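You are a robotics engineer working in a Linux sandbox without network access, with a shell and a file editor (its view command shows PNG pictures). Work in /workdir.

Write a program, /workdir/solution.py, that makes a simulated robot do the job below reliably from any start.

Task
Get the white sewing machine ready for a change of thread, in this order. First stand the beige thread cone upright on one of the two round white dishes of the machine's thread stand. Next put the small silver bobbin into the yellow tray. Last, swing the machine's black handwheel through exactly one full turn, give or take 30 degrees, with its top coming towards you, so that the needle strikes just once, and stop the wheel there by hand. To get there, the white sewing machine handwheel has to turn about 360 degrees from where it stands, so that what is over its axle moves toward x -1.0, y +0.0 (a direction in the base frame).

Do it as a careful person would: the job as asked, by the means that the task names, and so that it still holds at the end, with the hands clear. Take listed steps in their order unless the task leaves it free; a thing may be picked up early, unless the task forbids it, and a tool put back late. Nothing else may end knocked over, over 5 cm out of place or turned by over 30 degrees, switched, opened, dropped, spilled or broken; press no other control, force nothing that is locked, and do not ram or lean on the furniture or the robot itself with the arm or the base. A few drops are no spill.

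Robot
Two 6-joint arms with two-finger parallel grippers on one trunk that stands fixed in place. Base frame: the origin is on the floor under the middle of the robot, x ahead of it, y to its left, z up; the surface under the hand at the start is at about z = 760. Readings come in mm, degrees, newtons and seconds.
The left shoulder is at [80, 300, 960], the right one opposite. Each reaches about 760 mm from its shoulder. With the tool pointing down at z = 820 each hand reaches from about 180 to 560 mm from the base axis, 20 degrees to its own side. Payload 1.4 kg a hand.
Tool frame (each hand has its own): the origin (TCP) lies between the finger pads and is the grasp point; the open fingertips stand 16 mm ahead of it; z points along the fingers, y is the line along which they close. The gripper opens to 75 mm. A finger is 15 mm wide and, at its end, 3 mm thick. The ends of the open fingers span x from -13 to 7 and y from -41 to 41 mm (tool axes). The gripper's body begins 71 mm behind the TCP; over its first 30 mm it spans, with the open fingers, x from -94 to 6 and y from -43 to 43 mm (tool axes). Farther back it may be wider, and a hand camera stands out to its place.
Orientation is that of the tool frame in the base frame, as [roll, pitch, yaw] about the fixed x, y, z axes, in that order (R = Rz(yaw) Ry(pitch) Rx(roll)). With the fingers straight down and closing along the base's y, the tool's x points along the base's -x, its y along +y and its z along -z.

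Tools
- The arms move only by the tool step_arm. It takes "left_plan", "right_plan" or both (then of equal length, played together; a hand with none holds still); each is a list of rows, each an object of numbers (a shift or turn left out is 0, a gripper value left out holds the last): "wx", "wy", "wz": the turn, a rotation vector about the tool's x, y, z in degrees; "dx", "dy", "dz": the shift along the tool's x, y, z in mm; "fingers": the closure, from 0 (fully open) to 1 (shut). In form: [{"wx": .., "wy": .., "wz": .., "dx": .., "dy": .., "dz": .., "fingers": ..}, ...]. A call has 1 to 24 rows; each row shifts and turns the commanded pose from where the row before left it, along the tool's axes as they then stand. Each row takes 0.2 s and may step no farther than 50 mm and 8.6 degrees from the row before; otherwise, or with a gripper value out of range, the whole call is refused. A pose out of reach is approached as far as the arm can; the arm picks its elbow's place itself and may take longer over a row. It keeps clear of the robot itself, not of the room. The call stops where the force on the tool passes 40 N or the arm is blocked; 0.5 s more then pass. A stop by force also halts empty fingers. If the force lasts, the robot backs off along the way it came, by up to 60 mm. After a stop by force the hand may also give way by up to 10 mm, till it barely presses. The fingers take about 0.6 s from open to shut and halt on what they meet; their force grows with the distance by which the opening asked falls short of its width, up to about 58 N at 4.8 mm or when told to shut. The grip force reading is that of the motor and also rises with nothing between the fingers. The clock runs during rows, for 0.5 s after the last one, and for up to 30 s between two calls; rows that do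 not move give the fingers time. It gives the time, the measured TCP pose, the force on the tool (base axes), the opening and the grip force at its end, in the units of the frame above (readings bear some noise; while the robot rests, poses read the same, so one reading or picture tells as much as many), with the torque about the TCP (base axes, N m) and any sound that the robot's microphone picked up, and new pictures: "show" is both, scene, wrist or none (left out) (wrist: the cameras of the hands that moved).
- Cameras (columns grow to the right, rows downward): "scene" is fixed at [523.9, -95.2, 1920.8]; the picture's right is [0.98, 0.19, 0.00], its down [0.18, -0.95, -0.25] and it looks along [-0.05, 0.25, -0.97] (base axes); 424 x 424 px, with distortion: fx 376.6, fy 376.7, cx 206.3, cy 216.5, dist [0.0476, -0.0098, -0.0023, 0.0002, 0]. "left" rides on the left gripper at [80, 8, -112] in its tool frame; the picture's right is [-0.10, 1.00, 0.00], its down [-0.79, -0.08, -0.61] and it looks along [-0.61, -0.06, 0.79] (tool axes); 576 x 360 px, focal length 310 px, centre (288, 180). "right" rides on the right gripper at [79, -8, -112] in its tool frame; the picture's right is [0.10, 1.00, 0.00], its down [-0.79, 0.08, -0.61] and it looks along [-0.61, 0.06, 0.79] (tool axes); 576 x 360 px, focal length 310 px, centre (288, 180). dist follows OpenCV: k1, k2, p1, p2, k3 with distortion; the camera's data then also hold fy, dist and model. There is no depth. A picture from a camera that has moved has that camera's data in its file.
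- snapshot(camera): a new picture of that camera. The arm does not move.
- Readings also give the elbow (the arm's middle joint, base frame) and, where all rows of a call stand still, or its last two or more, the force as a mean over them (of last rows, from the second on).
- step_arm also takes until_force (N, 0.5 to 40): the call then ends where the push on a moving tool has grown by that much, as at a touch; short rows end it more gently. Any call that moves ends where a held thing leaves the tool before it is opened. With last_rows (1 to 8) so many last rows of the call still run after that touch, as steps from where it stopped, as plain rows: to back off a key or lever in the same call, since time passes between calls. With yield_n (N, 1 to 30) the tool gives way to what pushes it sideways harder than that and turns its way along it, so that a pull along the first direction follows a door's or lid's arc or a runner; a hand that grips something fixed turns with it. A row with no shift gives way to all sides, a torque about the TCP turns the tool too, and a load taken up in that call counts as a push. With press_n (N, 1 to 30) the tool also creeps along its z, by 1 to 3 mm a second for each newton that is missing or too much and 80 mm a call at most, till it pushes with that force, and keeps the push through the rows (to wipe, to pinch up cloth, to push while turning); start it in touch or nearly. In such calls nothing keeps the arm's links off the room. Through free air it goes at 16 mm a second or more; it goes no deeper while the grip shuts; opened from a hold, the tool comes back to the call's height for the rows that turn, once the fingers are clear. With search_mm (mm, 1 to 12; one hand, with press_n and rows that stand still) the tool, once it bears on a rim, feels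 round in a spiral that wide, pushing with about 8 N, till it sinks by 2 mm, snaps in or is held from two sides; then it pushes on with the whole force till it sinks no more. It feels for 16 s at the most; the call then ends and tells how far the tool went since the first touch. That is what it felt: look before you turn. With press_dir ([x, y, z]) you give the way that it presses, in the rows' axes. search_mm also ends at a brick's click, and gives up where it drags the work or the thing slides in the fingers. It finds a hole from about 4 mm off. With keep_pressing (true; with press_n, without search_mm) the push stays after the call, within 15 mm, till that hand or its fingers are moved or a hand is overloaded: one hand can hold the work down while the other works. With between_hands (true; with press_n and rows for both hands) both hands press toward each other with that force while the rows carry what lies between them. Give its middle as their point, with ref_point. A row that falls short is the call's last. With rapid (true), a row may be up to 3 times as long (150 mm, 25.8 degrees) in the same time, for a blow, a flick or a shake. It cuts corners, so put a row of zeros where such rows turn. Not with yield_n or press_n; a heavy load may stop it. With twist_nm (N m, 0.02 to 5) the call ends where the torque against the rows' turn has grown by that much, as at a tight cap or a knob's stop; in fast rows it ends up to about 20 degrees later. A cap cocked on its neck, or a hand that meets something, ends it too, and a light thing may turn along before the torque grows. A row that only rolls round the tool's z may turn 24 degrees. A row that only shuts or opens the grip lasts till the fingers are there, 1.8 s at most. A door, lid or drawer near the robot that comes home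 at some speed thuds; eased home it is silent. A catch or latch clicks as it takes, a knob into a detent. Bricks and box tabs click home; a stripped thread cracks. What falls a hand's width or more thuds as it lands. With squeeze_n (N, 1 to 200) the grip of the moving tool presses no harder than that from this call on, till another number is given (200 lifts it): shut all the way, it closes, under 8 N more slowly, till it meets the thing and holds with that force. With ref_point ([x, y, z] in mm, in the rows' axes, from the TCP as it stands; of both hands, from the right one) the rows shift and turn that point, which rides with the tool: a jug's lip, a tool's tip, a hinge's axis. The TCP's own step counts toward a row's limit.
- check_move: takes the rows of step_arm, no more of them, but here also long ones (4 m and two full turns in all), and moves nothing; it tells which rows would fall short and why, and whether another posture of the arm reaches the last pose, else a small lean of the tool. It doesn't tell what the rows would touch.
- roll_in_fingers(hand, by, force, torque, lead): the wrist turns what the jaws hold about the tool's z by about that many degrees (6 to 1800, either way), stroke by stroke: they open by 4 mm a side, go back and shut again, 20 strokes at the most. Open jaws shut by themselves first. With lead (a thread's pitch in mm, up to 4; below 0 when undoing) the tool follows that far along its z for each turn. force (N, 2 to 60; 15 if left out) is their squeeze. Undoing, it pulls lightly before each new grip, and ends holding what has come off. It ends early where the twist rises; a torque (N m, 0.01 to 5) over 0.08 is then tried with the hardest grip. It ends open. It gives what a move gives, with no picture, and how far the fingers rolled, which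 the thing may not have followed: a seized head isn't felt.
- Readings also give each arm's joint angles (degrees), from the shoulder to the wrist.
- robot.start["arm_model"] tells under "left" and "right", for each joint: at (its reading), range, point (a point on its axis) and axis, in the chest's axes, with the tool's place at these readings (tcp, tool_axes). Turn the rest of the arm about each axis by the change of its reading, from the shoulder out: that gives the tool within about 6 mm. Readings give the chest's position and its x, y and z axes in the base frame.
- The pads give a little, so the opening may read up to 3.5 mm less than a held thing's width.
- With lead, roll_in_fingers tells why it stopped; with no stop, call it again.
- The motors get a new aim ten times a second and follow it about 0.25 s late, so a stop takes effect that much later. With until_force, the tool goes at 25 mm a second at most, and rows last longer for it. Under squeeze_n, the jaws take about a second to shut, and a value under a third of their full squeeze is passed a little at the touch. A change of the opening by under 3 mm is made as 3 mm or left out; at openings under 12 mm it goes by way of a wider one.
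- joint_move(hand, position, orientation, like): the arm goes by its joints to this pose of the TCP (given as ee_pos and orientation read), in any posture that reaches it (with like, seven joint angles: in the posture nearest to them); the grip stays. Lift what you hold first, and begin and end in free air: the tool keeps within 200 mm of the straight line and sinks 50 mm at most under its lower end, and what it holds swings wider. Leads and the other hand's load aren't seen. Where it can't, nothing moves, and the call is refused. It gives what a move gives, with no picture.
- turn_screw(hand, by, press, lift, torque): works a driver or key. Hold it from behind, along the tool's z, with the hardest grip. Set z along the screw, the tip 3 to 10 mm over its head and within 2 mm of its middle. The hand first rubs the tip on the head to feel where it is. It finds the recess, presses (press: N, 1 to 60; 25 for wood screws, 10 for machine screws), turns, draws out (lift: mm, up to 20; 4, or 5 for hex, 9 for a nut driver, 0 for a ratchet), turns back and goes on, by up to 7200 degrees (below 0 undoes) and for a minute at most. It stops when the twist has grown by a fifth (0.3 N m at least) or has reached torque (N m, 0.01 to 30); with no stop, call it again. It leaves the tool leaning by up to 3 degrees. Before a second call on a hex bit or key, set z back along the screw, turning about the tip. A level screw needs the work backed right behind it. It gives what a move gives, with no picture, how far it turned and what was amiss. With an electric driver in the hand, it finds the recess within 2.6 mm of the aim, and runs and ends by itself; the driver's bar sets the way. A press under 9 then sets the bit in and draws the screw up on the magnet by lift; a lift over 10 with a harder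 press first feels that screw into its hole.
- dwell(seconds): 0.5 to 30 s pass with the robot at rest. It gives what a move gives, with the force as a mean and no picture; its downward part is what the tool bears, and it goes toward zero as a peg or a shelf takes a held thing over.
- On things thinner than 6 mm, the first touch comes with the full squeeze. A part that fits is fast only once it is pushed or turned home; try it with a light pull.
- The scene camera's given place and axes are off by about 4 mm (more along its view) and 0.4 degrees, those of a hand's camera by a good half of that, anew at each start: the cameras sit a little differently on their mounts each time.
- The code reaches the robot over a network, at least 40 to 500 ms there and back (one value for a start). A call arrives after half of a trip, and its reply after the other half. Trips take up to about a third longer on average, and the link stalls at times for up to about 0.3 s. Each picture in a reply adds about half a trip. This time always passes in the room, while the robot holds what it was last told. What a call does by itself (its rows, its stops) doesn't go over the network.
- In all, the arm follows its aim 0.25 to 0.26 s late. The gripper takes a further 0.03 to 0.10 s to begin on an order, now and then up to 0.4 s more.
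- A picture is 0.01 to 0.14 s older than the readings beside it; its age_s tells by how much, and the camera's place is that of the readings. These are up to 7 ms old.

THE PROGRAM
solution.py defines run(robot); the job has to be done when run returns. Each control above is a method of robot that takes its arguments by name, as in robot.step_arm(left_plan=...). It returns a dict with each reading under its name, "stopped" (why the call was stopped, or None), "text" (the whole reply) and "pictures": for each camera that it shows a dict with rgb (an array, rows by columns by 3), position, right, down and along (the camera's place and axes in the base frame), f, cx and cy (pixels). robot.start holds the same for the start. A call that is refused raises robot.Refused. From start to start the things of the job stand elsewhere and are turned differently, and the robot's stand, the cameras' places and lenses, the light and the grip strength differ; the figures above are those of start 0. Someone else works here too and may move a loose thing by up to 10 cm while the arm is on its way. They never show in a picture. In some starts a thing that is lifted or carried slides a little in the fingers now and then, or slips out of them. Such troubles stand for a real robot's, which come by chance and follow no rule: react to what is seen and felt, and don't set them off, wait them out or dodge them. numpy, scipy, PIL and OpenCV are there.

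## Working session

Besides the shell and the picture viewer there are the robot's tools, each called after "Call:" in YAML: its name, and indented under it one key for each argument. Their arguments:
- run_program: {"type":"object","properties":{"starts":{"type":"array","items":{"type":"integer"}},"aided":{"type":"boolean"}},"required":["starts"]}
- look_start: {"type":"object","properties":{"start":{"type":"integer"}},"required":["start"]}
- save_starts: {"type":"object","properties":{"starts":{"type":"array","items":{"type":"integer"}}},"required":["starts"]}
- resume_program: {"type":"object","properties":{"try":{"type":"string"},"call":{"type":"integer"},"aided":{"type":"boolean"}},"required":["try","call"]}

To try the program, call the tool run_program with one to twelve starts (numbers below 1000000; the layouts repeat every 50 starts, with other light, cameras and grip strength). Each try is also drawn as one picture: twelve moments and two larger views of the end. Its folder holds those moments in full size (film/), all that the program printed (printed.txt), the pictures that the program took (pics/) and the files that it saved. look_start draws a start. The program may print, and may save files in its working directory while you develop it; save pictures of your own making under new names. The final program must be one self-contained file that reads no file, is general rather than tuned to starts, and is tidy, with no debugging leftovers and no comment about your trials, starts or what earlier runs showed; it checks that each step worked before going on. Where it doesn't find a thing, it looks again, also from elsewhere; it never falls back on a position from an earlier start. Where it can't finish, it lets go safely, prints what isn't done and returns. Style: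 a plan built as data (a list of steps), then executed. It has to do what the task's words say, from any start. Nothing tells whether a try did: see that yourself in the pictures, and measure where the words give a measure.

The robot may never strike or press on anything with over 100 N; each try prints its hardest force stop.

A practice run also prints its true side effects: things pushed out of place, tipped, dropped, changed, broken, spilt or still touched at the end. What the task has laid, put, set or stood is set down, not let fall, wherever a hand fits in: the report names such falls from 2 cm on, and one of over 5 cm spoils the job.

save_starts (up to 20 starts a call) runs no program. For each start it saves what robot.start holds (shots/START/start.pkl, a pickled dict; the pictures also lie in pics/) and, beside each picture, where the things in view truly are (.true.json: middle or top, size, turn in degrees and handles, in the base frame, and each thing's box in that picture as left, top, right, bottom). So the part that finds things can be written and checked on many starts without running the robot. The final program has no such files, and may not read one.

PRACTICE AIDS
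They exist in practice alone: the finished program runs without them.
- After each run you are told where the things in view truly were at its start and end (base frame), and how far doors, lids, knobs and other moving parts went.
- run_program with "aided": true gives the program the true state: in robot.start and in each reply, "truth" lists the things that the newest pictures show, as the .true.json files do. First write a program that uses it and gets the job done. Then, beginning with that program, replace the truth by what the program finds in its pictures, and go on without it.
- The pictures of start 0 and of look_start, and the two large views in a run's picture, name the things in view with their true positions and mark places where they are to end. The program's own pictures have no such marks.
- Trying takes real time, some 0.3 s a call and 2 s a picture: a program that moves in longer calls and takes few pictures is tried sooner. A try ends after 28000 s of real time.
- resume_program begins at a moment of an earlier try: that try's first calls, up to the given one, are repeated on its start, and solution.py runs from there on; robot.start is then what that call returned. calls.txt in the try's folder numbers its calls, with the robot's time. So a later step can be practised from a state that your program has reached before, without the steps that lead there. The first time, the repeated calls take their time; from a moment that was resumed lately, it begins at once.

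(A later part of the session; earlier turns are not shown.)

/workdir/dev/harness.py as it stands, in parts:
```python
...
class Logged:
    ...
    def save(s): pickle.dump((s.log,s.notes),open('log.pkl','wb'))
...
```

View /workdir/runs/070_start1472/film.png

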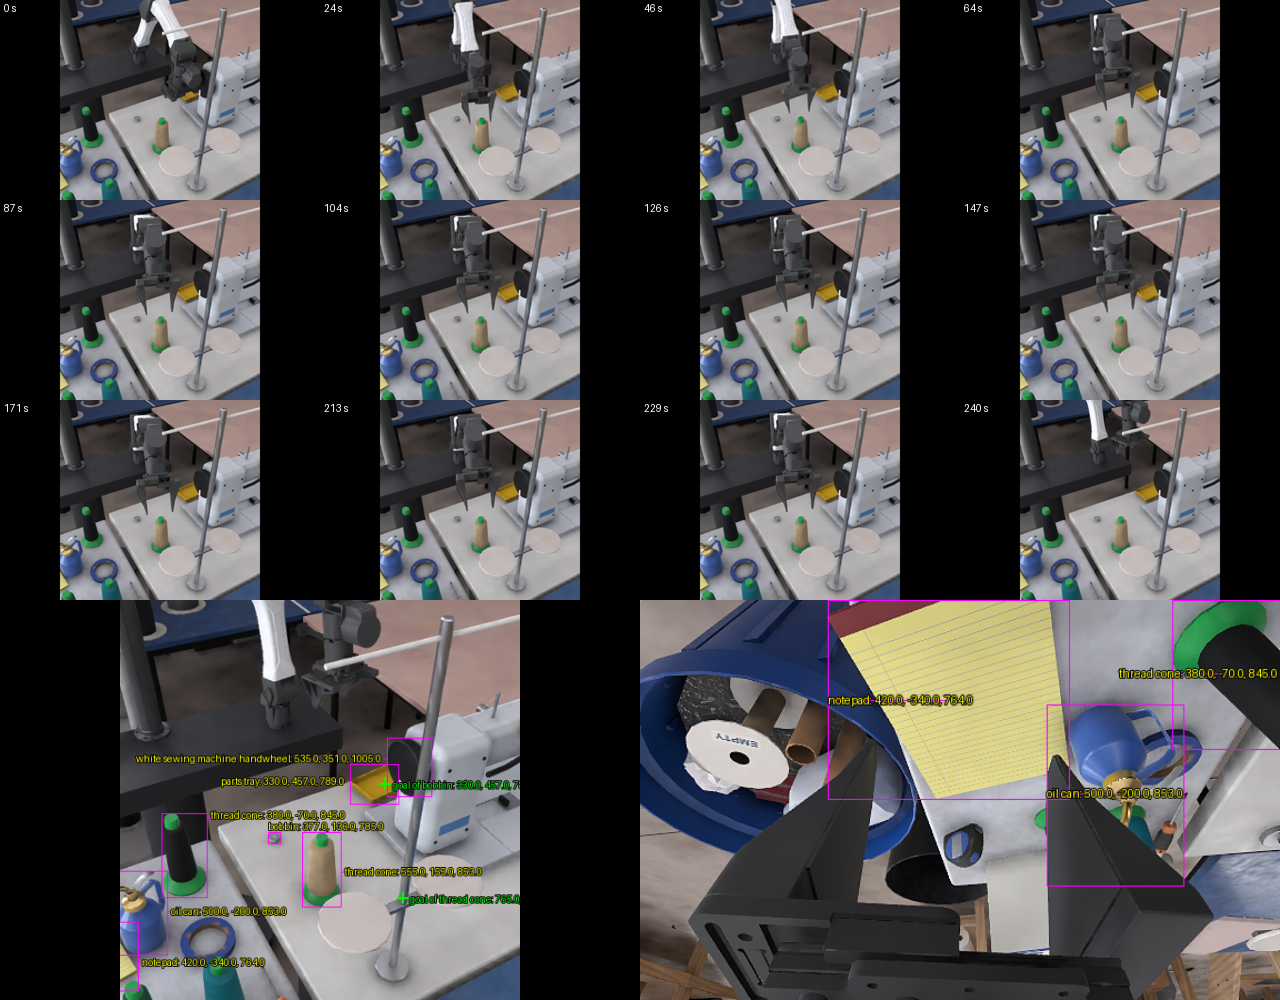

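```bash
cd /workdir; ls runs/070_start1472/pics | grep png | tr '\n' ' '; cat src/g_job.py; sed -n 1,135p src/h_cone.py
```

```text
000_left.png 000_right.png 000_scene.png 001_scene.png 005_scene.png 009_scene.png 011_left.png 016_left.png 019_left.png 025_left.png 035_scene.png 038_scene.png 042_scene.png 046_left.png 049_scene.png 053_scene.png 057_scene.png 063_left.png 067_scene.png 071_scene.png 075_scene.png 081_left.png 085_scene.png 089_scene.png 093_scene.png 097_left.png 100_scene.png 104_scene.png 108_scene.png 112_left.png 115_scene.png 119_scene.png 122_scene.png 124_left.png 127_scene.png 130_scene.png 133_scene.png 139_left.png 142_scene.png 145_scene.png 148_scene.png 150_left.png 153_scene.png 156_scene.png 159_scene.png 161_left.png 164_scene.png 167_scene.png 

# ---------------------------------------------------------------- the job's state and the survey

THINGS = ("cone", "tray", "bobbin")
AZIMUTHS = np.arange(-180.0, 180.0, 10.0)
SEARCH_SPOTS = np.array([(x, y, TABLE_TOP) for x, y in ((-170, -170), (50, -170), (-190, 70), (-190, 270), (190, -20))])


class Job:
    """What is known about the things, and which arm is at work."""

    def __init__(self, robot):
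        self.rig = Rig(robot)
        self.arm = None
        self.places = dict.fromkeys(THINGS)  # where each loose thing was last seen
        self.false_leads = []                # places at which the hand's camera did not find the bobbin
        self.failed_grips = []               # the hand and azimuth of each try that did not get it
        self.held = self.hold = None         # the thing in the hand, and its pose in the tool's frame
        self.origin = self.width = None      # the tool's pose and its opening when it took that thing
        self.drift = np.zeros(3)             # from where the scene camera sees a thing to where the hand finds it
        self.lean = np.eye(4)                # how an upright thing seems to lean to the hand at work
        self.cone_carried = self.bobbin_laid = False
        self.mark = None                     # the angle at which the wheel's mark was last seen
        self.turned = self.unseen = 0.0      # how far the mark had come by then, and the fingertips since
    # DEV
    def note(self, tag, **kw):  # DEV
        self.rig.robot.note(tag, hand=self.arm and self.arm.hand, fixes=dict(self.rig.camera_fixes), M=self.rig.machine, **kw)  # DEV

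    def use(self, hand):
        """Put an arm to work and the other one out of the way."""
        for other in set(HANDS) - {hand}:
            self.rig.arms[other].park()
        self.arm = self.rig.arms[hand]
        return self.arm

    def record(self, thing, pose):
        """Note a thing's place, or with None that it is unknown, and keep the arms clear of it."""
        room = self.rig.room
        self.places[thing] = pose
        room.remove(thing)
        if thing == "cone" and pose is not None:
            room.put_balls(thing, placed(pose, CONE_BALLS))
        elif thing == "cone" and self.held != thing:
            room.put_boxes(thing, self.rig.machine, CONE_ANYWHERE)
        elif pose is not None:
            room.put_boxes(thing, pose, TRAY_WALLS if thing == "tray" else BOBBIN_BOXES)

    def take_up(self, thing, hold):
        self.held, self.hold = thing, hold
        self.arm.load = placed(hold @ shift(-self.drift[2] * UP), CONE_BALLS) if thing == "cone" else None
        self.record(thing, None)

    def give_up(self, pose):
        """Note that the held thing has left the hand, and where it is if that is known."""
        thing, self.held, self.hold, self.arm.load = self.held, None, None, None
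        self.record(thing, pose)

    def lose_track(self, thing):
        self.record(thing, None)
        return Trouble(f"the {thing} is not where it seemed to be")


def locate_machine(job):
    """Find the machine past the arms, then park them and place it afresh in the open view."""
    rig = job.rig
    for parked in (False, True):
        rig.camera_fixes["scene"], fix = np.eye(4), rig.camera_fixes["scene"]
        view = rig.look("scene")
        found = fit_machine(view, rig.machine) if parked else find_machine(view)
        if found is not None:
            rig.machine, rig.room, fix = found[0], Room(found[0]), inverse(view.pose) @ found[1]
        elif not parked:
            for arm in rig.arms.values():
                arm.slide(backed(arm.aimed, 0.0, 50.0), 25.0)
            raise Trouble("it does not show")
        view.pose, rig.camera_fixes["scene"], rig.overview = view.pose @ fix, fix, view
        for thing in THINGS:
            job.record(thing, None)
        take_stock(job, view, THINGS)
        park_arms(job)


def best_bobbin(job, view):
    """The likeliest place of the bobbin within reach.

    The bed, which has round parts of its own, is less likely, as is a false lead; each of those makes the test stricter.
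    """
    spots = table_spots(job.rig.machine, 2.5)
    spots = spots[spatial.distance.cdist(spots, list(ARM_BASE.values())).min(axis=1) < 740]
    leads = [(likeness - 0.25 * (place[2] > TABLE_TOP + 9)
              - 0.15 * sum(length(place - false) < 25 for false in job.false_leads), place)
             for likeness, place in find_bobbins(view, spots, 5)]
    likeness, place = max(leads, key=lambda lead: lead[0], default=(0.0, None))
    job.note("bobbin leads", scores=[lead[0] for lead in leads], best=place)  # DEV
    return shift(place) if likeness > 0.34 + 0.03 * min(len(job.false_leads), 4) else None


def take_stock(job, view, things):
    """Note where a picture shows the named things."""
    machine, seen = job.rig.machine, {}
    if "cone" in things and job.cone_carried:
        seen["cone"] = find_cone(view, np.vstack([patch(dish, 42, 6) for dish in apply(machine, DISHES)]))
    if "cone" in things and seen.get("cone") is None:
        seen["cone"] = find_cone(view, table_spots(machine, 6.0))
    cone = job.places["cone"] if seen.get("cone") is None else seen["cone"]
    view.covered |= view.shape_mask(machine_shapes(machine))
    view.covered |= view.shape_mask([apply(cone, part[0]) for part in CONE_PARTS if cone is not None], 1)
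    if "tray" in things:
        seen["tray"] = find_tray(view, table_spots(machine, 7.0))
    if "bobbin" in things:
        seen["bobbin"] = best_bobbin(job, view)
    for thing, pose in seen.items():
        if pose is not None:
            job.record(thing, pose)
    job.note("stock", **seen)  # DEV


def glance(job):
    """Take stock with the scene camera, the arms where they are."""
    job.rig.overview = job.rig.look("scene")
    take_stock(job, job.rig.overview, ("tray",) if job.held else THINGS)


def park_arms(job):
    """Park the arms, but for one that holds something; they rise first if they may be near an unseen cone."""
    for arm in job.rig.arms.values():
        if not (job.held and arm is job.arm):
            if job.places["cone"] is None and job.held != "cone":
                arm.rise(975.0)
            arm.park()


def survey(job):
    park_arms(job)
    glance(job)


def locate(job, thing):
    """A thing's pose. If the scene camera has not shown it, the hands' cameras search the table."""
    rig = job.rig
    azimuths, dips = combinations(AZIMUTHS, (60.0, 75.0, 90.0))
    for spot in apply(rig.machine, SEARCH_SPOTS):
        if job.places[thing] is not None:
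            break
        poses = shift(spot) @ aim(azimuths, dips) @ shift([50.0, 0.0, -250.0])
        inward = np.cos(np.radians(azimuths - heading(rig.machine[:3, 3] - spot)))
        options = []
        for hand in [job.arm.hand] if job.held else HANDS:
            scores = np.minimum(rig.room_now().ease(hand, poses[:, None], WIDEST), 0.7) + 0.003 * (dips - 90) + 0.05 * inward
            options.append((scores.max(), hand, np.argmax(scores)))
        score, hand, best = max(options)
        job.note("search", thing=thing, score=score, which=hand, az=azimuths[best], dip=dips[best])  # DEV
        if score > 0:
            arm = job.use(hand)
            arm.travel(poses[best])
            if not job.held:
                arm.fingers(WIDEST)
            take_stock(job, rig.look(hand), (thing,))
    if job.places[thing] is None:
        raise Trouble(f"the {thing} shows nowhere")
    return job.places[thing]


def check_hold(job):
    if job.arm.opening < 6:
        raise Trouble(f"the {job.held} has slipped out of the fingers")


def set_down(job, opening):
    """Lower the held thing till it is borne, and let go of it there."""
    arm = job.arm
    pose = backed(arm.aimed, 0.0, -18.0)  # DEV
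    if not arm.lower_to_touch(45.0):
        raise Trouble(f"nothing bears the {job.held}")
    check_hold(job)
    arm.rest(-0.5 * UP)
    job.note("down", miss=arm.pose[:3, 3] - pose[:3, 3], opening=arm.opening)  # DEV
    place = arm.pose @ job.hold
    arm.fingers(0.0, 4.0)
    arm.fingers(opening)
    job.give_up(place)


def put_down(job):
    """Set the held thing down on the table just under it, and take the hand away."""
    arm = job.arm
    set_down(job, WIDEST)
    arm.slide(backed(arm.pose @ shift([0, 0, -65.0]), 0.0, 20.0), push=np.zeros(3))
    arm.refuge = None


def put_back(job, pose):
    """Carry the held thing to where it rests on the table with the tool at that pose, and put it down."""
    job.arm.travel(backed(pose, 0.0, 50.0))
    job.arm.settle(4.0)
    job.arm.slide(backed(pose, 0.0, 18.0))
    put_down(job)


def barely_lifted(job):
    return job.arm.pose[2, 3] < job.origin[2, 3] + 70


def let_go(job):
    """Put whatever the hand holds on the table: where it is if that is low, else where it was taken from."""
    if job.held and barely_lifted(job):
        put_down(job)
    elif job.held:
        put_back(job, job.origin)


# ---------------------------------------------------------------- the cone
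# The hand takes it from the side, with the camera toward its foot, and carries it to the dish nearly level.

CONE_WEIGHT = 2.4
PLACE_STAGES = ((16.0, 40.0), (0.0, 5.0), (75.0, 15.0))  # (back, up) from the grip
Way = namedtuple("Way", "height azimuths dips stages")   # stages are (back, up, nod) in the cone's frame
STANDING = Way(108.0, AZIMUTHS, (10.0, 13.0, 16.0, 20.0), ((95.0, 35.0, 20.0), (45.0, 6.0, 4.0), (0.0, 0.0)))
LYING = Way(85.0, (0.0, -12.0, 12.0, -24.0, 24.0), (0.0, 5.0, 10.0, 15.0), ((85.0, 0.0), (45.0, 0.0), (0.0, 0.0)))


def is_upright(cone):
    return cone[2, 2] > 0.9


def side_grip(height, azimuth, dip):
    """The tool's pose in the cone's frame."""
    return shift(height * UP) @ aim(azimuth, dip) @ shift([0, 0, 2.0])


def staged(poses, stages):
    return np.stack([backed(poses, *stage) for stage in stages], axis=-3)


def best_placing(job, hand, hold, lean):
    """The easiest tool pose that stands the held cone on a dish, and its ease.

    At the end of the arm's reach the cone may be tipped back a little. It then rocks forward when let go,
    so it is set down short of the middle.
    """
    dish, azimuth, tip, short = combinations((0, 1), AZIMUTHS, (0.0, 2.0, 4.0, 6.0, 8.0, 10.0), (4.0, 9.0, 14.0))
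    level_hold = hold @ turn(2, heading(inverse(hold)[:3, 2]))
    feet = shift(apply(job.rig.machine, DISHES)[dish] + job.drift) @ turn(2, azimuth) @ shift(np.outer(short, (-1, 0, 0)))
    poses = feet @ lean @ turn(1, -tip) @ inverse(level_hold)
    ease = job.rig.room_now().ease(hand, staged(poses, PLACE_STAGES), WIDEST, ignoring=("cone",))
    sideways = np.abs(wrap(azimuth - heading(feet[:, :3, 3] - ARM_BASE[hand])))
    scores = np.minimum(ease, 0.7) - 0.02 * tip - 0.003 * tip ** 2 - 0.008 * (short - 4.0) - 0.001 * sideways
    return poses[np.argmax(scores)], scores.max()


def best_picking(job, hand, cone, way, dip, roll=0.0):
    """The easiest grip, in the cone's frame, on the cone at that pose, and its ease.

    A hand that leans over a lying cone grips it less deeply, to keep its lower finger off the table.
    """
    slants = np.abs(way.azimuths) * (way is LYING)
    grips = side_grip(way.height, np.array(way.azimuths), dip) @ turn(2, roll) @ shift(np.outer(slants / 3, -UP))
    poses = cone @ staged(grips, way.stages)
    ease = job.rig.room_now().ease(hand, poses, WIDEST, touching=("table",), ignoring=("cone",)) - 0.003 * slants
    ease -= 0.001 * np.abs(wrap(heading(-poses[:, -1, :3, 0] + poses[:, -1, :3, 2]) - heading(cone[:3, 3] - ARM_BASE[hand])))
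    return grips[np.argmax(ease)], ease.max()


def placing_eases(job, way):
    """For each hand and dip of the grip, how easily it would stand the cone on a dish."""
    return {(hand, dip): best_placing(job, hand, inverse(side_grip(way.height, 0.0, dip)), np.eye(4))[1]
            for hand in HANDS for dip in way.dips}


def best_carrying(job, cone, way, placings):
    """The score, hand and grip that best get the cone from that pose to a dish."""
    options = []
    for (hand, dip), placing in placings.items():
        if placing > -0.6:
            grip, picking = best_picking(job, hand, cone, way, dip)
            options.append((min(picking, placing + 0.2) + 0.2 * (picking + placing), hand, grip))
    return max(options, key=lambda option: option[0], default=(-9.0, None, None))


def choose_cone_grip(job, cone, way):
    """A hand and a grip that reach a dish too; failing that, any with which the cone can be moved."""
    score, hand, grip = best_carrying(job, cone, way, placing_eases(job, way))
    job.note("cone grip", best=score, which=hand, up=cone[2, 2])  # DEV
    if score < 0:
        rolls = (0.0,) if way is STANDING else (0.0, 180.0)
        options = [(*best_picking(job, hand, cone, way, dip, roll), hand)
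                   for hand in HANDS for dip in (-40.0, -25.0, -10.0, 0.0, 10.0, 20.0, 30.0, 45.0) for roll in rolls]
        grip, score, hand = max(options, key=lambda option: option[1])
        job.note("cone regrip", best=score, which=hand, grip=rotvec_of(grip))  # DEV
    if score < -0.1:
        raise Trouble("neither arm reaches the cone")
    return hand, grip


def take_cone(job):
    rig, cone = job.rig, locate(job, "cone")
    way = STANDING if is_upright(cone) else LYING
    cone = shift(cone[:3, 3]) if way is STANDING else cone
    job.drift, job.lean, level = np.zeros(3), np.eye(4), apply(cone, [70 * UP])[0, 2]
    hand, grip = choose_cone_grip(job, cone, way)
    arm = job.use(hand)
    arm.travel(cone @ backed(grip, *way.stages[0]))
    arm.fingers(WIDEST)
    from_afar = find_cone(rig.look("scene"), table_spots(rig.machine, 6.0))
    for stage, leaning, tolerance in zip(way.stages, (2.0 if way is STANDING else 6.0, 4.0, 2.0), (45.0, 18.0, 14.0)):
        arm.slide(cone @ backed(grip, *stage))
        arm.settle(3.0)
        seen = sight_cone(rig.look(hand), cone, leaning)
        job.note("cone seen", leaning=leaning, cone=cone, seen=seen, lean=seen is not None and np.degrees(seen[:2, 2]))  # DEV
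        if seen is None and way is LYING and not any(stage) and grip[2, 2] > 0.3:
            break  # from this low behind a lying cone, its foot hides the rest
        if seen is None or length(apply(seen - cone, [way.height * UP])) > tolerance:
            raise job.lose_track("cone")
        cone = seen
    arm.slide(cone @ grip)
    arm.settle()
    arm.fingers(0.0, 30.0 if way is STANDING else 50.0)
    seen = sight_cone(rig.look(hand), cone, 2.0)
    job.note("cone gripped", cone=cone, seen=seen, opening=arm.opening)  # DEV
    if not 36 < arm.opening < 58:
        raise job.lose_track("cone")
    job.drift[2] = apply(cone, [70 * UP])[0, 2] - level
    if from_afar is not None and length(apply(cone - from_afar, [70 * UP])[0, :2]) < 30:
        job.drift[:2] = apply(cone - from_afar, [70 * UP])[0, :2]
    cone = cone if seen is None else seen
    if way is STANDING:
        facing = turn(2, heading(grip[:3, 2]))
        job.lean = inverse(facing) @ shift(70 * UP - apply(cone, [70 * UP])[0]) @ cone @ facing
    job.origin, job.width, job.cone_carried = arm.pose, arm.opening, True
    job.take_up("cone", inverse(arm.pose) @ cone)
    arm.slide(arm.aimed, push=CONE_WEIGHT * UP)
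    arm.slide(backed(arm.aimed, 8.0, 30.0 if way is STANDING else 60.0))
    arm.settle(5.0)
    check_cone_hold(job)
    arm.refuge = None


def holds_cone_well(job):
    """Whether the fingers have the cone by the full width of its thread, not by an edge."""
    if job.held != "cone":
        return False
    pinch = inverse(job.hold)[:3, 3]
    return job.arm.opening > job.width - 3.5 and length(pinch[:2]) < 16 and pinch[2] < CONE_THREAD[1][0] - 6
```

```bash
cd /workdir; python - <<'E'
from PIL import Image
d='runs/070_start1472/pics/'
ns=['011_left','046_left','063_left','081_left','097_left','150_left']
im=Image.new('RGB',(576*3,720+424))
for i,n in enumerate(ns): im.paste(Image.open(d+n+'.png'),(576*(i%3),360*(i//3)))
for i,n in enumerate(['009_scene','038_scene','042_scene','053_scene']): im.paste(Image.open(d+n+'.png'),(424*i,720))
im.save('dev/a.png')
E
grep -n "def find_cone" -B32 -A62 src/d_find.py; grep -n "def fit_thing" -A40 src/c_vision.py
```

```text
64-            offsets[mine], steepness[mine] = nearest_edges(view.channels[channel], pixels[mine], normals[mine], reach, sign)
65-        clear = view.shows(pixels + (reach + 1) * normals) & view.shows(pixels - (reach + 1) * normals)
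66-        return offsets, clear * np.maximum(ramp(steepness, 0.005, 0.035), 1e-3)
67-
68-    best, share = fit_outline(outline, find_edges, spread, reaches)
69-    return moved(best), share
70-
71-
72-def lying(azimuth):
73-    """Pose of a cone on its side whose tip points along the azimuth, from the point under its middle."""
74-    slope = np.degrees(np.arctan2(CONE_FOOT[1][1] - CONE_THREAD[1][1], CONE_THREAD[1][0] - CONE_FOOT[1][0]))
75-    return turn(2, azimuth) @ shift([-70.0, 0.0, CONE_FOOT[1][1]]) @ turn(1, 90.0 + slope)
76-
77-
78-def cone_likeness(view, poses):
79-    """How well, from 0 to 1, the colours of the picture fit the cone at each pose."""
80-    feet, axes = poses[:, :3, 3], poses[:, :3, 2]
81-    sideways = np.cross(axes, feet + 70 * axes - view.eye)
82-    sideways /= np.maximum(length(sideways)[:, None], 1e-6)
83-
84-    def mean(channel, spots, unseen):
85-        heights, offsets = np.array(spots, float).T
86-        points = feet[:, None] + heights[:, None] * axes[:, None] + offsets[:, None] * sideways[:, None]
87-        return view.values(channel, points, unseen).mean(axis=1)
88-
89-    thread = mean("beige", [(h, s * (21 - h / 18)) for h in (30, 50, 70, 90, 115) for s in (-1, 1)], 0.4)
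90-    beside = mean("beige", [(h, s * (37 - h / 16)) for h in (40, 70, 100, 125) for s in (-1, 1)], 0.3)
91-    tip = mean("green", [(142, -5), (142, 5), (146, 0)], 0.4)
92-    foot = mean("green", [(5, -32), (5, 32)], 0.4)
93-    return (np.sqrt(thread * (tip + foot) / 2) + thread - 0.5 * beside) / 2
94-
95-
96:def find_cone(view, spots):
97-    """The cone's pose on one of the spots, upright or lying; None if it does not show."""
98-    beige = cv2.dilate(blur(view.channels["beige"] * ~view.covered, 1.0), np.ones((13, 13)))
99-    upright = shift(spots[sample(beige, view.project(spots + 70 * UP)) > 0.4])
100-    fallen = shift(spots[sample(beige, view.project(spots + 28 * UP)) > 0.4])[::2]
101-    poses = np.concatenate([upright, (fallen[:, None] @ lying(np.arange(0.0, 360.0, 12.0))).reshape(-1, 4, 4)])
102-    if not len(poses):
103-        return None
104-    scores = cone_likeness(view, poses) + 0.03 * poses[:, 2, 2]
105-    pose = poses[np.argmax(scores)]
106-    if scores.max() < 0.5:
107-        return None
108-    return fit_thing(view, CONE_PARTS, pose, (6, 6, 0.5, 0.1, 0.1, 0.1 if pose[2, 2] > 0.9 else 6), (3, 2, 2))[0]
109-
110-
111-def has_green_ends(view, cone):
112-    """Whether the cone's tip or foot is green, unless both are out of the picture or behind the thread."""
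113-    ends = apply(cone, rims(((145.0, 8.0), (6.0, 33.0)), 8))
114-    pixels, thread = view.project(ends), view.shape_mask([apply(cone, rims(CONE_THREAD))], 3)
115-    in_sight = view.shows(pixels) & (sample(thread.astype(np.float32), pixels) == 0)
116-    return view.values("deep green", ends, 0.0).max() > 0.3 or not in_sight.any()
117-
118-
119-def sight_cone(view, guess, leaning):
120-    """The cone's pose from close by, within about `leaning` degrees of the guess; None if it does not show."""
121-    steps = np.arange(-30.0, 31.0, 5.0)
122-    shifts = np.column_stack(combinations(steps, steps, steps[3:-3]))
123-    near = shift(shifts) @ guess
124-    starts, found = [guess, near[np.argmax(cone_likeness(view, near) - 0.001 * length(shifts))]], []
125-    labels = cv2.connectedComponents((view.channels["deep green"] > 0.5).astype(np.uint8))[1]
126-    for label in np.flatnonzero(np.bincount(labels.ravel())[1:] > 150) + 1:
127-        rays = view.rays(np.argwhere(labels == label)[:, ::-1])
128-        middle = rays.mean(axis=0)
129-        sideways = np.cross(middle, guess[:3, 2])
130-        distance = 2 * CONE_TIP[0][1] / np.ptp(rays @ sideways / length(sideways))
131-        if 90 < distance < 420:
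132-            starts.append(shift(view.eye + distance * middle - apply(guess, [(0, 0, 139)])[0]) @ guess)
133-    for pose in starts:
134-        inside = view.project(apply(pose, np.column_stack(combinations((-12, 0, 12), (-12, 0, 12), (70, 85, 100)))))
135-        inside = inside[view.shows(inside)]
136-        if len(inside) < 6 or sample(view.channels["beige"], inside).mean() < 0.4:
137-            continue
138-        hue = np.median(sample(view.channels["hue"], inside), axis=0)
139-        view.channels["thread"] = ramp(-length(blur(view.channels["hue"], 0.8) - hue), -0.14, -0.04)
140-        pose = fit_thing(view, CONE_PATCHES, pose, (12, 12, 12, *[leaning] * 3), (12, 8, 5), 120.0)[0]
141-        pose, share = fit_thing(view, CONE_PARTS, pose, (4, 4, 4, *[leaning / 2] * 3), (3, 2, 2), 120.0)
142-        if share > 0.55 and has_green_ends(view, pose):
143-            found.append((share, pose))
144-    return max(found, key=lambda item: item[0])[1] if found else None
145-
146-
147-def find_tray(view, spots):
148-    """The tray's level pose on one of the spots, its x along its long side; None if it does not show."""
149-    reach = int(60 * np.median(view.scale(spots))) * 2 + 1
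150-    yellow = cv2.dilate(blur(view.channels["yellow"] * ~view.covered, 2.0), np.ones((reach, reach)))
151-    spots = spots[sample(yellow, view.project(spots)) > 0.6]
152-    if not len(spots):
153-        return None
154-    poses = (shift(spots)[:, None] @ turn(2, np.arange(0.0, 180.0, 7.5))).reshape(-1, 4, 4)
155-    inside = np.column_stack(combinations(np.linspace(-66, 66, 6), np.linspace(-36, 36, 4), [12.0]))
156-    outside = np.array([(x, y, 12.0) for x in (-60, -20, 20, 60) for y in (-56, 56)]
157-                       + [(x, y, 12.0) for x in (-86, 86) for y in (-30, 0, 30)])
158-    scores = (view.values("yellow", apply(poses, inside), 0.45).mean(axis=1)
```

View /workdir/dev/a.png

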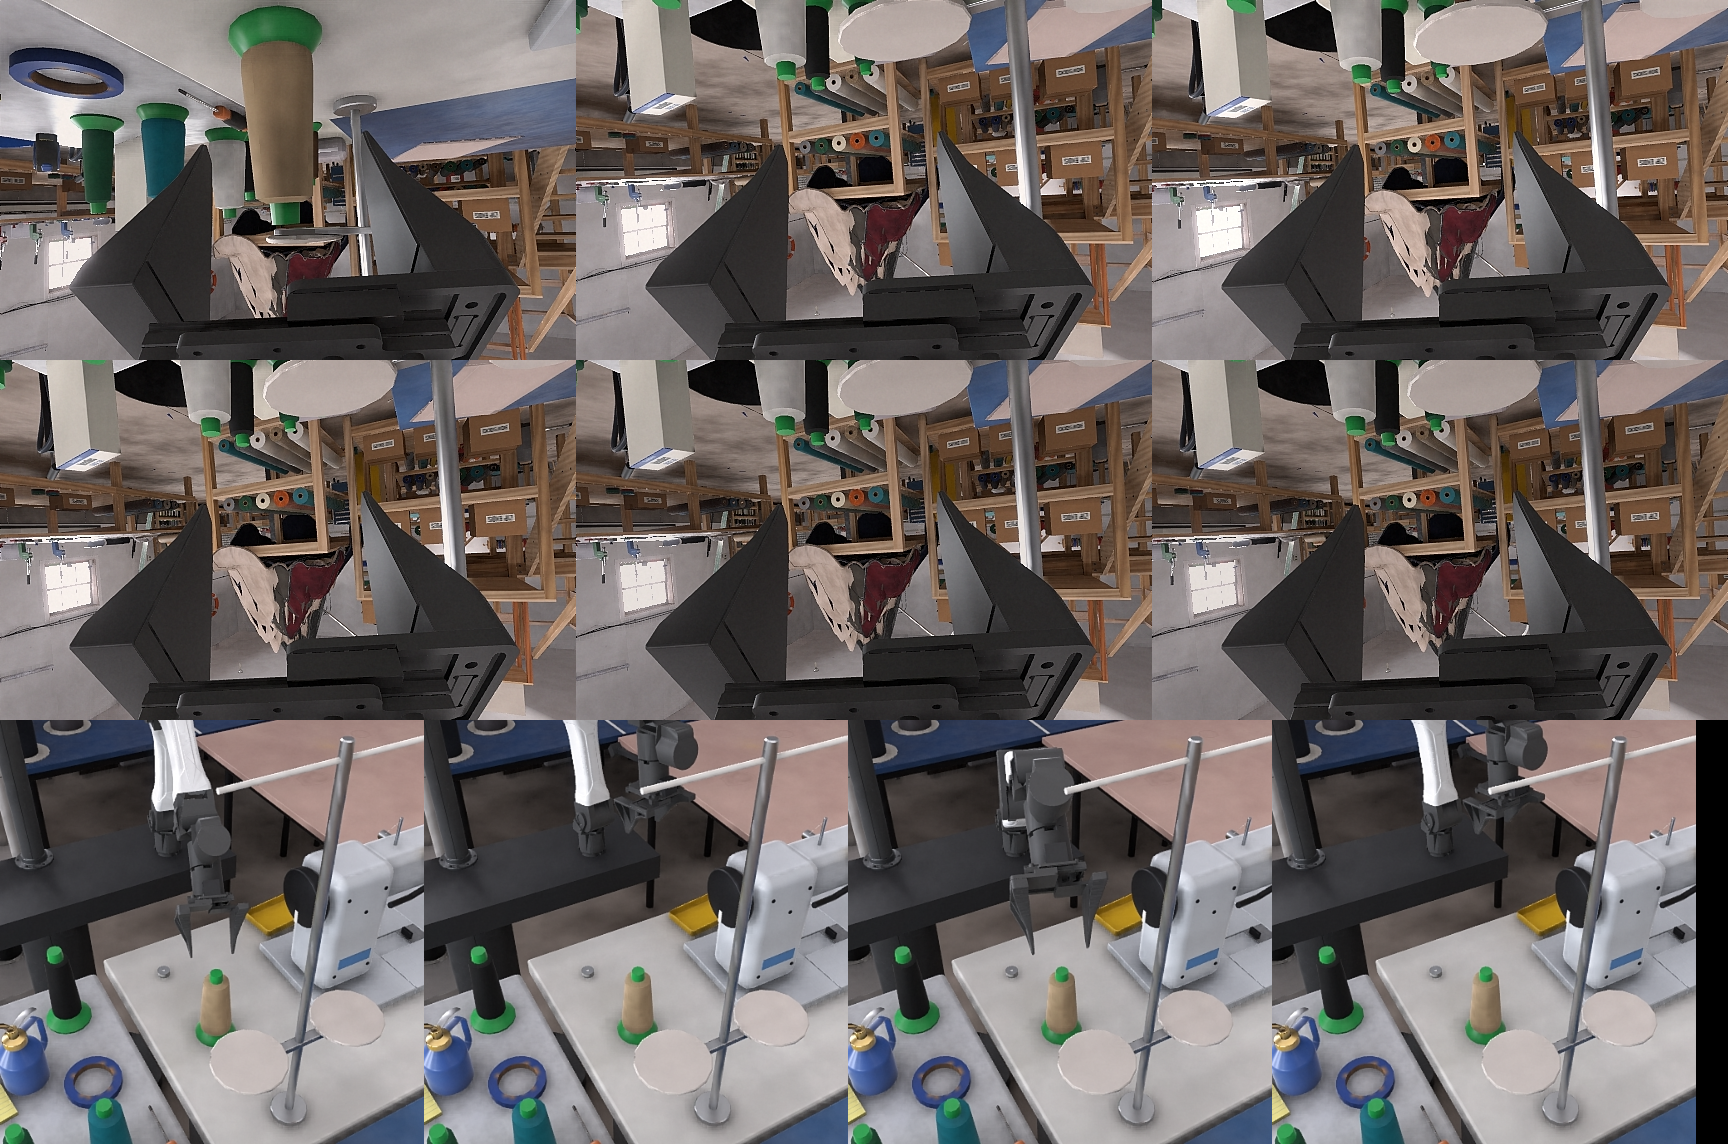

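```bash
cd /workdir; sed -n 135,215p src/h_cone.py; grep -n "cone_carried" src/*.py; cat dev/logs.py; sed -n 1,70p src/d_find.py; cat runs/070_start1472/pics/038_scene.json
```

```text
def check_cone_hold(job):
    """See that the cone is still held well, and how it sits in the fingers. Tells how far its foot has shifted."""
    arm, before = job.arm, job.hold
    check_hold(job)
    view = job.rig.look(arm.hand)
    for leaning in (6.0, 20.0):
        seen = sight_cone(view, arm.pose @ before, leaning)
        job.note("cone held", cone=arm.pose @ before, seen=seen, opening=arm.opening, foot=seen is not None and (inverse(arm.pose) @ seen - before)[:3, 3], turn=seen is not None and rotvec_of(inverse(arm.pose) @ seen @ inverse(before)))  # DEV
        if seen is not None:
            hold = inverse(arm.pose) @ seen
            if hold[:3, 2] @ before[:3, 2] > np.cos(np.radians(5.0)):  # the camera cannot tell so small a tilt
                hold = shift(apply(hold - before, [inverse(before)[:3, 3]])[0]) @ before
            job.take_up("cone", hold)
            break
    if not holds_cone_well(job):
        raise Trouble("the cone has slid to the edge of the fingers")
    return length(job.hold[:3, 3] - before[:3, 3])


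def move_cone_within_reach(job):
    """Put the cone back on the table, turned and placed so that it can be taken in a way that reaches a dish."""
    arm, rig, was = job.arm, job.rig, job.origin @ job.hold
    way = STANDING if was[2, 2] > 0.7 else LYING
    spots = table_spots(rig.machine, 55.0)
    inner = apply(inverse(rig.machine), spots)
    spots = spots[(inner[:, 2] == TABLE_TOP) & (box_gaps(inner, (*TABLE, 0, 2000)) < -100)]
    attitudes = turn(2, AZIMUTHS[::2]) if way is STANDING else lying(AZIMUTHS[::2])
    cones = (shift(spots)[:, None] @ attitudes).reshape(-1, 4, 4)
    poses = cones @ inverse(job.hold @ turn(2, heading(inverse(job.hold)[:3, 2])))
    ease = rig.room_now().ease(arm.hand, staged(poses, ((0, 0), (0, 50))), WIDEST, arm.load, touching=("table",))
    placings, best = placing_eases(job, way), np.argsort(-ease)[:60]
    scores = [min(ease[k], best_carrying(job, shift(cones[k, :3, 3]) if way is STANDING else cones[k], way, placings)[0])
              for k in best]
    job.note("cone shift", score=max(scores), to=cones[best[np.argmax(scores)]])  # DEV
    if max(scores) < 0:
        raise Trouble("there is no place from which an arm gets the cone to a dish")
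    put_back(job, poses[best[np.argmax(scores)]])


def stand_cone(job):
    arm = job.arm
    for _ in range(4):
        place, ease = best_placing(job, arm.hand, job.hold, job.lean)
        job.note("placing", place=place, ease=ease, tilt=np.degrees((place @ job.hold)[:2, 2]), drift=job.drift)  # DEV
        if ease < -0.6 or place[2, 2] > 0.3:  # out of reach, or the hand would come from below the dish
            return move_cone_within_reach(job)
        arm.push = CONE_WEIGHT * UP
        arm.travel(backed(place, *PLACE_STAGES[0]))
        arm.settle(4.0)
        if check_cone_hold(job) < 10:
            break
    arm.slide(backed(place, 0.0, 18.0))
    set_down(job, WIDEST)
    arm.refuge = backed(arm.pose, *PLACE_STAGES[2])
    arm.slide(arm.refuge, push=np.zeros(3))
    seen = sight_cone(job.rig.look(arm.hand), job.places["cone"], 8.0)
    job.note("cone left", cone=job.places["cone"], seen=seen, lean=seen is not None and np.degrees(seen[:2, 2]))  # DEV
    if seen is None or not is_upright(seen):
        raise job.lose_track("cone")


def cone_stands_on_dish(job):
    cone = job.places["cone"]
    if cone is None or not is_upright(cone):
        return False
    misses = cone[:3, 3] - apply(job.rig.machine, DISHES)
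    return bool(np.any((length(misses[:, :2]) < 36) & (np.abs(misses[:, 2]) < 40)))
src/g_job.py:23:        self.cone_carried = self.bobbin_laid = False
src/g_job.py:102:    if "cone" in things and job.cone_carried:
src/h_cone.py:120:    job.origin, job.width, job.cone_carried = arm.pose, arm.opening, True
import sys,glob,pickle;sys.path[:0]=['/workdir/dev']
from wire import *
import S
from S import *
np.set_printoptions(precision=1,suppress=True,linewidth=170)
def logs(*runs):
    for n in runs:
        for f in sorted(glob.glob(f'/workdir/runs/{n:03d}_*/log.pkl')): yield (f.split('/')[-2],*pickle.load(open(f,'rb')))
def tool(r,h):
    ro,pi,ya=r[h+'_orientation'];return shift(r[h+'_ee_pos'])@turn(2,ya)@turn(1,pi)@turn(0,ro)
def joints(r,h): return np.array(r[h+'_joint angles'])[[0,1,3,4,5,6]]
def view_at(log,i,cam,fix=None):
    while cam not in (log[i][2].get('pictures') or {}): i-=1
    r={}
    for k in range(i+1): r.update(log[k][2])
    v=View(log[i][2]['pictures'][cam])
    if fix is not None: v.pose=v.pose@fix
    for h in HANDS:
        if h==cam: v.covered|=v.shape_mask([apply(tool(r,h),x) for x in gripper_shapes(r[h+'_opening'])],8)
        elif cam=='scene': v.covered|=v.ball_mask(*arm_balls(h,joints(r,h),r[h+'_opening']))
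    return v,r
def overlay(v,items,k=1,col=(255,0,0)):
    im=cv2.resize(v.rgb.astype('u1'),None,fx=k,fy=k,interpolation=cv2.INTER_CUBIC)
    for parts,pose in items:
        if pose is None: continue
        for x,y in (v.project(apply(pose,silhouette(v,parts,pose)[0]))+.5)*k-.5:
            if 0<=x<im.shape[1]-1 and 0<=y<im.shape[0]-1: im[int(round(y)),int(round(x))]=col
    return im
def truth(r,name): return [x for x in r.get('truth',[]) if x['name']==name]
def show(v):
    if v is None or isinstance(v,(str,bool,np.bool_)): return str(v)
    if np.shape(v)==(4,4): v=v[:3,3]
    v=np.asarray(v,float)
    return ('%.2f'%v if abs(v)<2 else '%.1f'%v) if v.ndim==0 else '['+' '.join(show(x) for x in v)+']'
def story(log,notes,only=None):
    for i,tag,kw in notes:
        if only and not any(tag.startswith(o) for o in only): continue
        print(i,'%.0fs'%log[i][2].get('time',-1),tag,*[f'{k}={show(v)}' for k,v in kw.items() if k not in('hand','fixes','M')])
if __name__=='__main__':
    for name,log,notes in logs(*[int(a) for a in sys.argv[1:] if a.isdigit()]):
        print('==',name);story(log,notes,[a for a in sys.argv[1:] if not a.isdigit()])


# ---------------------------------------------------------------- finding the loose things and the wheel
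# A part is a convex shape, the channel in which its outline shows, and whether that rises or falls outward.

CONE_PARTS = ((rims(CONE_FOOT), "greenness", -1), (rims(CONE_THREAD), "colour", 0), (rims(CONE_TIP), "greenness", -1))
CONE_PATCHES = tuple((part[0], channel, -1) for part, channel in zip(CONE_PARTS, ("deep green", "thread", "deep green")))
TRAY_PARTS = ((np.vstack([ring((x * (TRAY_SIZE[0] / 2 - inset - 8), y * (TRAY_SIZE[1] / 2 - inset - 8), z), 8, 8)
                          for x in (-1, 1) for y in (-1, 1) for inset, z in ((3, 0), (0, TRAY_SIZE[2]))]),
               "yellowness", -1),)
WHEEL_PARTS = ((np.vstack([ring((0, y, 0), r, 32, axis=1) for y, r in WHEEL_PROFILE]), "light", 1),)


def table_spots(machine, pitch):
    """A grid of places on the near part of the table and on the machine's bed."""
    spots = np.column_stack(combinations(np.arange(TABLE[0] + 4, TABLE[1], pitch), np.arange(TABLE[2] + 4, 450, pitch),
                                         [TABLE_TOP]))
    spots[(spots[:, 0] > BED[0]) & (spots[:, 0] < BED[1]) & (spots[:, 1] > BED[2]), 2] = BED_TOP
    return apply(machine, spots)


def patch(middle, reach, pitch):
    """A level grid of places round a point."""
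    steps = np.arange(-reach, reach + 0.01, pitch)
    return middle + np.column_stack(combinations(steps, steps, [0.0]))


def silhouette(view, parts, pose):
    """Strokes round each part as the view sees it, in the thing's own frame, without those behind other parts."""
    hulls = [view.project(apply(pose, points)).astype(np.float32) for points, _, _ in parts]
    starts, ends, owners = [], [], []
    for owner, ((points, _, _), pixels) in enumerate(zip(parts, hulls)):
        order = cv2.convexHull(pixels, returnPoints=False).ravel()
        loop = np.append(order, order[0])
        run = np.concatenate([[0], np.cumsum(length(np.diff(pixels[loop], axis=0)))])
        marks = np.linspace(0, run[-1], int(np.clip(run[-1] / 3, 16, 90)), endpoint=False)
        here, ahead = (np.column_stack([np.interp(marks + lead, run, points[loop, k]) for k in range(3)])
                       for lead in (0.0, 0.2))
        others = [apply(pose, p) for k, (p, _, _) in enumerate(parts) if k != owner]
        free = sample(view.shape_mask(others).astype(np.float32), view.project(apply(pose, here))) < 0.99
        starts.append(here[free])
        ends.append(ahead[free])
        owners.append(np.full(free.sum(), owner))
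    return np.vstack(starts), np.vstack(ends), np.concatenate(owners)


def fit_thing(view, parts, pose, spread, reaches, pivot_height=0.0):
    """Lay a thing's outline on the picture. The spread is that of its shifts and turns along the base's axes."""
    pivot, strokes = apply(pose, [pivot_height * UP])[0], {}

    def moved(p):
        return shift(pivot + p[:3]) @ twist(p[3:]) @ shift(-pivot) @ pose

    def outline(p, renew=False):
        if renew:
            strokes["starts"], strokes["ends"], strokes["owners"] = silhouette(view, parts, moved(p))
        pixels = view.project(apply(moved(p), strokes["starts"]))
        return pixels, normals_of(pixels, view.project(apply(moved(p), strokes["ends"])))

    def find_edges(pixels, normals, reach):
        offsets, steepness = np.zeros((2, len(pixels)))
        for owner, (_, channel, sign) in enumerate(parts):
            mine = strokes["owners"] == owner
            offsets[mine], steepness[mine] = nearest_edges(view.channels[channel], pixels[mine], normals[mine], reach, sign)
        clear = view.shows(pixels + (reach + 1) * normals) & view.shows(pixels - (reach + 1) * normals)
        return offsets, clear * np.maximum(ramp(steepness, 0.005, 0.035), 1e-3)

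    best, share = fit_outline(outline, find_edges, spread, reaches)
    return moved(best), share

{"position": [1181.9, -195.7, 1619.2], "right": [0.4714, 0.8819, 0.0], "down": [0.5723, -0.3059, -0.7609], "along": [-0.671, 0.3587, -0.6489], "f": 577.9, "cx": 206.3, "cy": 216.5, "fy": 578.0, "dist": [0.0476, -0.0098, -0.0023, 0.0002, 0], "model": "radial", "age_s": 0.139}
```

```bash
cd /workdir; grep -n "^class View" -A75 src/c_vision.py; grep -n "def look" -A22 src/f_*.py; cat dev/S.py | head -20; cat dev/build.py
```

```text
5:class View:
6-    """A picture with its camera. Pixel coordinates are array indices, column first."""
7-
8-    def __init__(self, picture):
9-        self.rgb = np.asarray(picture["rgb"], np.float32)
10-        self.height, self.width = self.rgb.shape[:2]
11-        self.pose = shift(picture["position"])
12-        axes = np.column_stack([picture["right"], picture["down"], picture["along"]])
13-        self.pose[:3, :3] = Rotation.from_matrix(axes).as_matrix()
14-        self.focal = np.array([picture["f"], picture.get("fy", picture["f"])])
15-        self.centre = np.array([picture["cx"], picture["cy"]]) - 0.5
16-        self.lens = np.array(picture.get("dist", np.zeros(5)), float)
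17-        self.covered = np.zeros((self.height, self.width), bool)
18-
19-    @cached_property
20-    def colours(self):
21-        """The picture without its colour cast, with the room's whites near 1."""
22-        pixels = blur(self.rgb, 0.6).reshape(-1, 3) + 8.0
23-        light = pixels.min(axis=1)
24-        whites = pixels[(light > np.percentile(light, 75)) & (light < np.percentile(light, 97) + 1)]
25-        return (pixels / np.median(whites, axis=0)).reshape(self.rgb.shape).astype(np.float32)
26-
27-    @cached_property
28-    def channels(self):
29-        red, green, blue = np.moveaxis(self.colours, -1, 0)
30-        warm, sunny = np.log(red / green), np.log(green / blue)
31-        return {"colour": self.colours,
32-                "hue": np.dstack([warm, sunny]),
33-                "light": self.colours.mean(axis=-1),
34-                "greenness": green - (red + blue) / 2,
35-                "yellowness": (red + green) / 2 - blue,
36-                "green": ramp(-warm, 0.1, 0.4) * ramp(sunny, 0.05, 0.25) * ramp(green, 0.15, 0.3),
37-                "deep green": ramp(-warm, 0.1, 0.3) * ramp(sunny, 0.0, 0.15) * ramp(green, 0.07, 0.12),
38-                "yellow": ramp(sunny, 0.45, 0.7) * ramp(warm, 0.0, 0.1) * ramp(red, 0.25, 0.4),
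39-                "beige": (ramp(warm, 0.03, 0.09) * ramp(-warm, -0.36, -0.26) * ramp(sunny, 0.07, 0.15)
40-                          * ramp(-sunny, -0.6, -0.42) * ramp(green, 0.18, 0.3))}
41-
42-    @property
43-    def eye(self):
44-        return self.pose[:3, 3]
45-
46-    def project(self, points, pose=None):
47-        pose = self.pose if pose is None else pose
48-        local = (points - pose[:3, 3]) @ pose[:3, :3]
49-        x, y = np.moveaxis(local[..., :2] / np.maximum(local[..., 2:], 1.0), -1, 0)
50-        k1, k2, p1, p2, k3 = self.lens
51-        r = np.minimum(x * x + y * y, 1.0)
52-        gain = 1 + r * (k1 + r * (k2 + r * k3))
53-        x, y = np.clip(x, -9, 9), np.clip(y, -9, 9)
54-        bent = x * gain + 2 * p1 * x * y + p2 * (r + 2 * x * x), y * gain + p1 * (r + 2 * y * y) + 2 * p2 * x * y
55-        return np.stack(bent, axis=-1) * self.focal + self.centre
56-
57-    def rays(self, pixels):
58-        flat = ((np.asarray(pixels, float) - self.centre) / self.focal).reshape(-1, 1, 2)
59-        straight = cv2.undistortPoints(flat, np.eye(3), self.lens).reshape(-1, 2)
60-        rays = np.column_stack([straight, np.ones(len(straight))]) @ self.pose[:3, :3].T
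61-        return rays / length(rays)[:, None]
62-
63-    def on_level(self, pixels, level):
64-        """Where the rays through the pixels meet a horizontal plane."""
65-        rays = self.rays(pixels)
66-        return self.eye + rays * ((level - self.eye[2]) / np.minimum(rays[:, 2:], -1e-3))
67-
68-    def scale(self, points):
69-        """Pixels per millimetre."""
70-        return self.focal[0] / np.maximum((points - self.eye) @ self.pose[:3, 2], 1.0)
71-
72-    def shows(self, pixels):
73-        return sample((~self.covered).astype(np.float32), pixels) > 0.99
74-
75-    def values(self, channel, points, unseen):
76-        """A channel's values at points of the room, with a stand-in for those that do not show."""
77-        pixels = self.project(points)
78-        return np.where(self.shows(pixels), sample(self.channels[channel], pixels), unseen)
79-
80-    def shape_mask(self, shapes, grow=0):
157:    def look(self, camera):
158-        """A new picture in which whatever the robot itself hides is marked as covered."""
159-        view = View(self.call("snapshot", camera=camera)["pictures"][camera])
160-        view.pose = view.pose @ self.camera_fixes[camera]
161-        for hand, arm in self.arms.items():
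162-            if hand == camera:
163-                view.covered |= view.shape_mask([apply(arm.pose, shape) for shape in gripper_shapes(arm.opening)], 8)
164-            elif camera == "scene":
165-                view.covered |= view.ball_mask(*arm_balls(hand, arm.joints, arm.opening))
166-        return view
"""Ready the sewing machine for a change of thread: cone on a dish, bobbin in the tray, one turn of the wheel."""
from collections import Counter, namedtuple
from functools import cached_property

import cv2
import numpy as np
from scipy import ndimage, spatial, special
from scipy.spatial.transform import Rotation

HANDS = ("left", "right")
UP = np.array([0.0, 0.0, 1.0])


class Trouble(Exception):
    """A step did not go as planned."""


# ---------------------------------------------------------------- frames (4 x 4 matrices; mm and degrees)

def turn(axis, degrees):
import glob,sys,re
def text(dev=True):
    s=''.join(open(f).read() for f in sorted(glob.glob('/workdir/src/?_*.py')))
    return s if dev else ''.join(l for l in s.splitlines(True) if not l.rstrip().endswith('# DEV'))
if __name__=='__main__':
    open('/workdir/dev/S.py','w').write(text())
    if len(sys.argv)>1:
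        if sys.argv[1]=='final': open('/workdir/solution.py','w').write(text(False))
        else:
            extra=open(sys.argv[2]).read() if len(sys.argv)>2 else ''
            open('/workdir/solution.py','w').write(text()+extra+"\n\nimport sys;sys.path.insert(0,'/workdir/dev')\nimport harness\nrun=harness.wrapped(run)\n")
```

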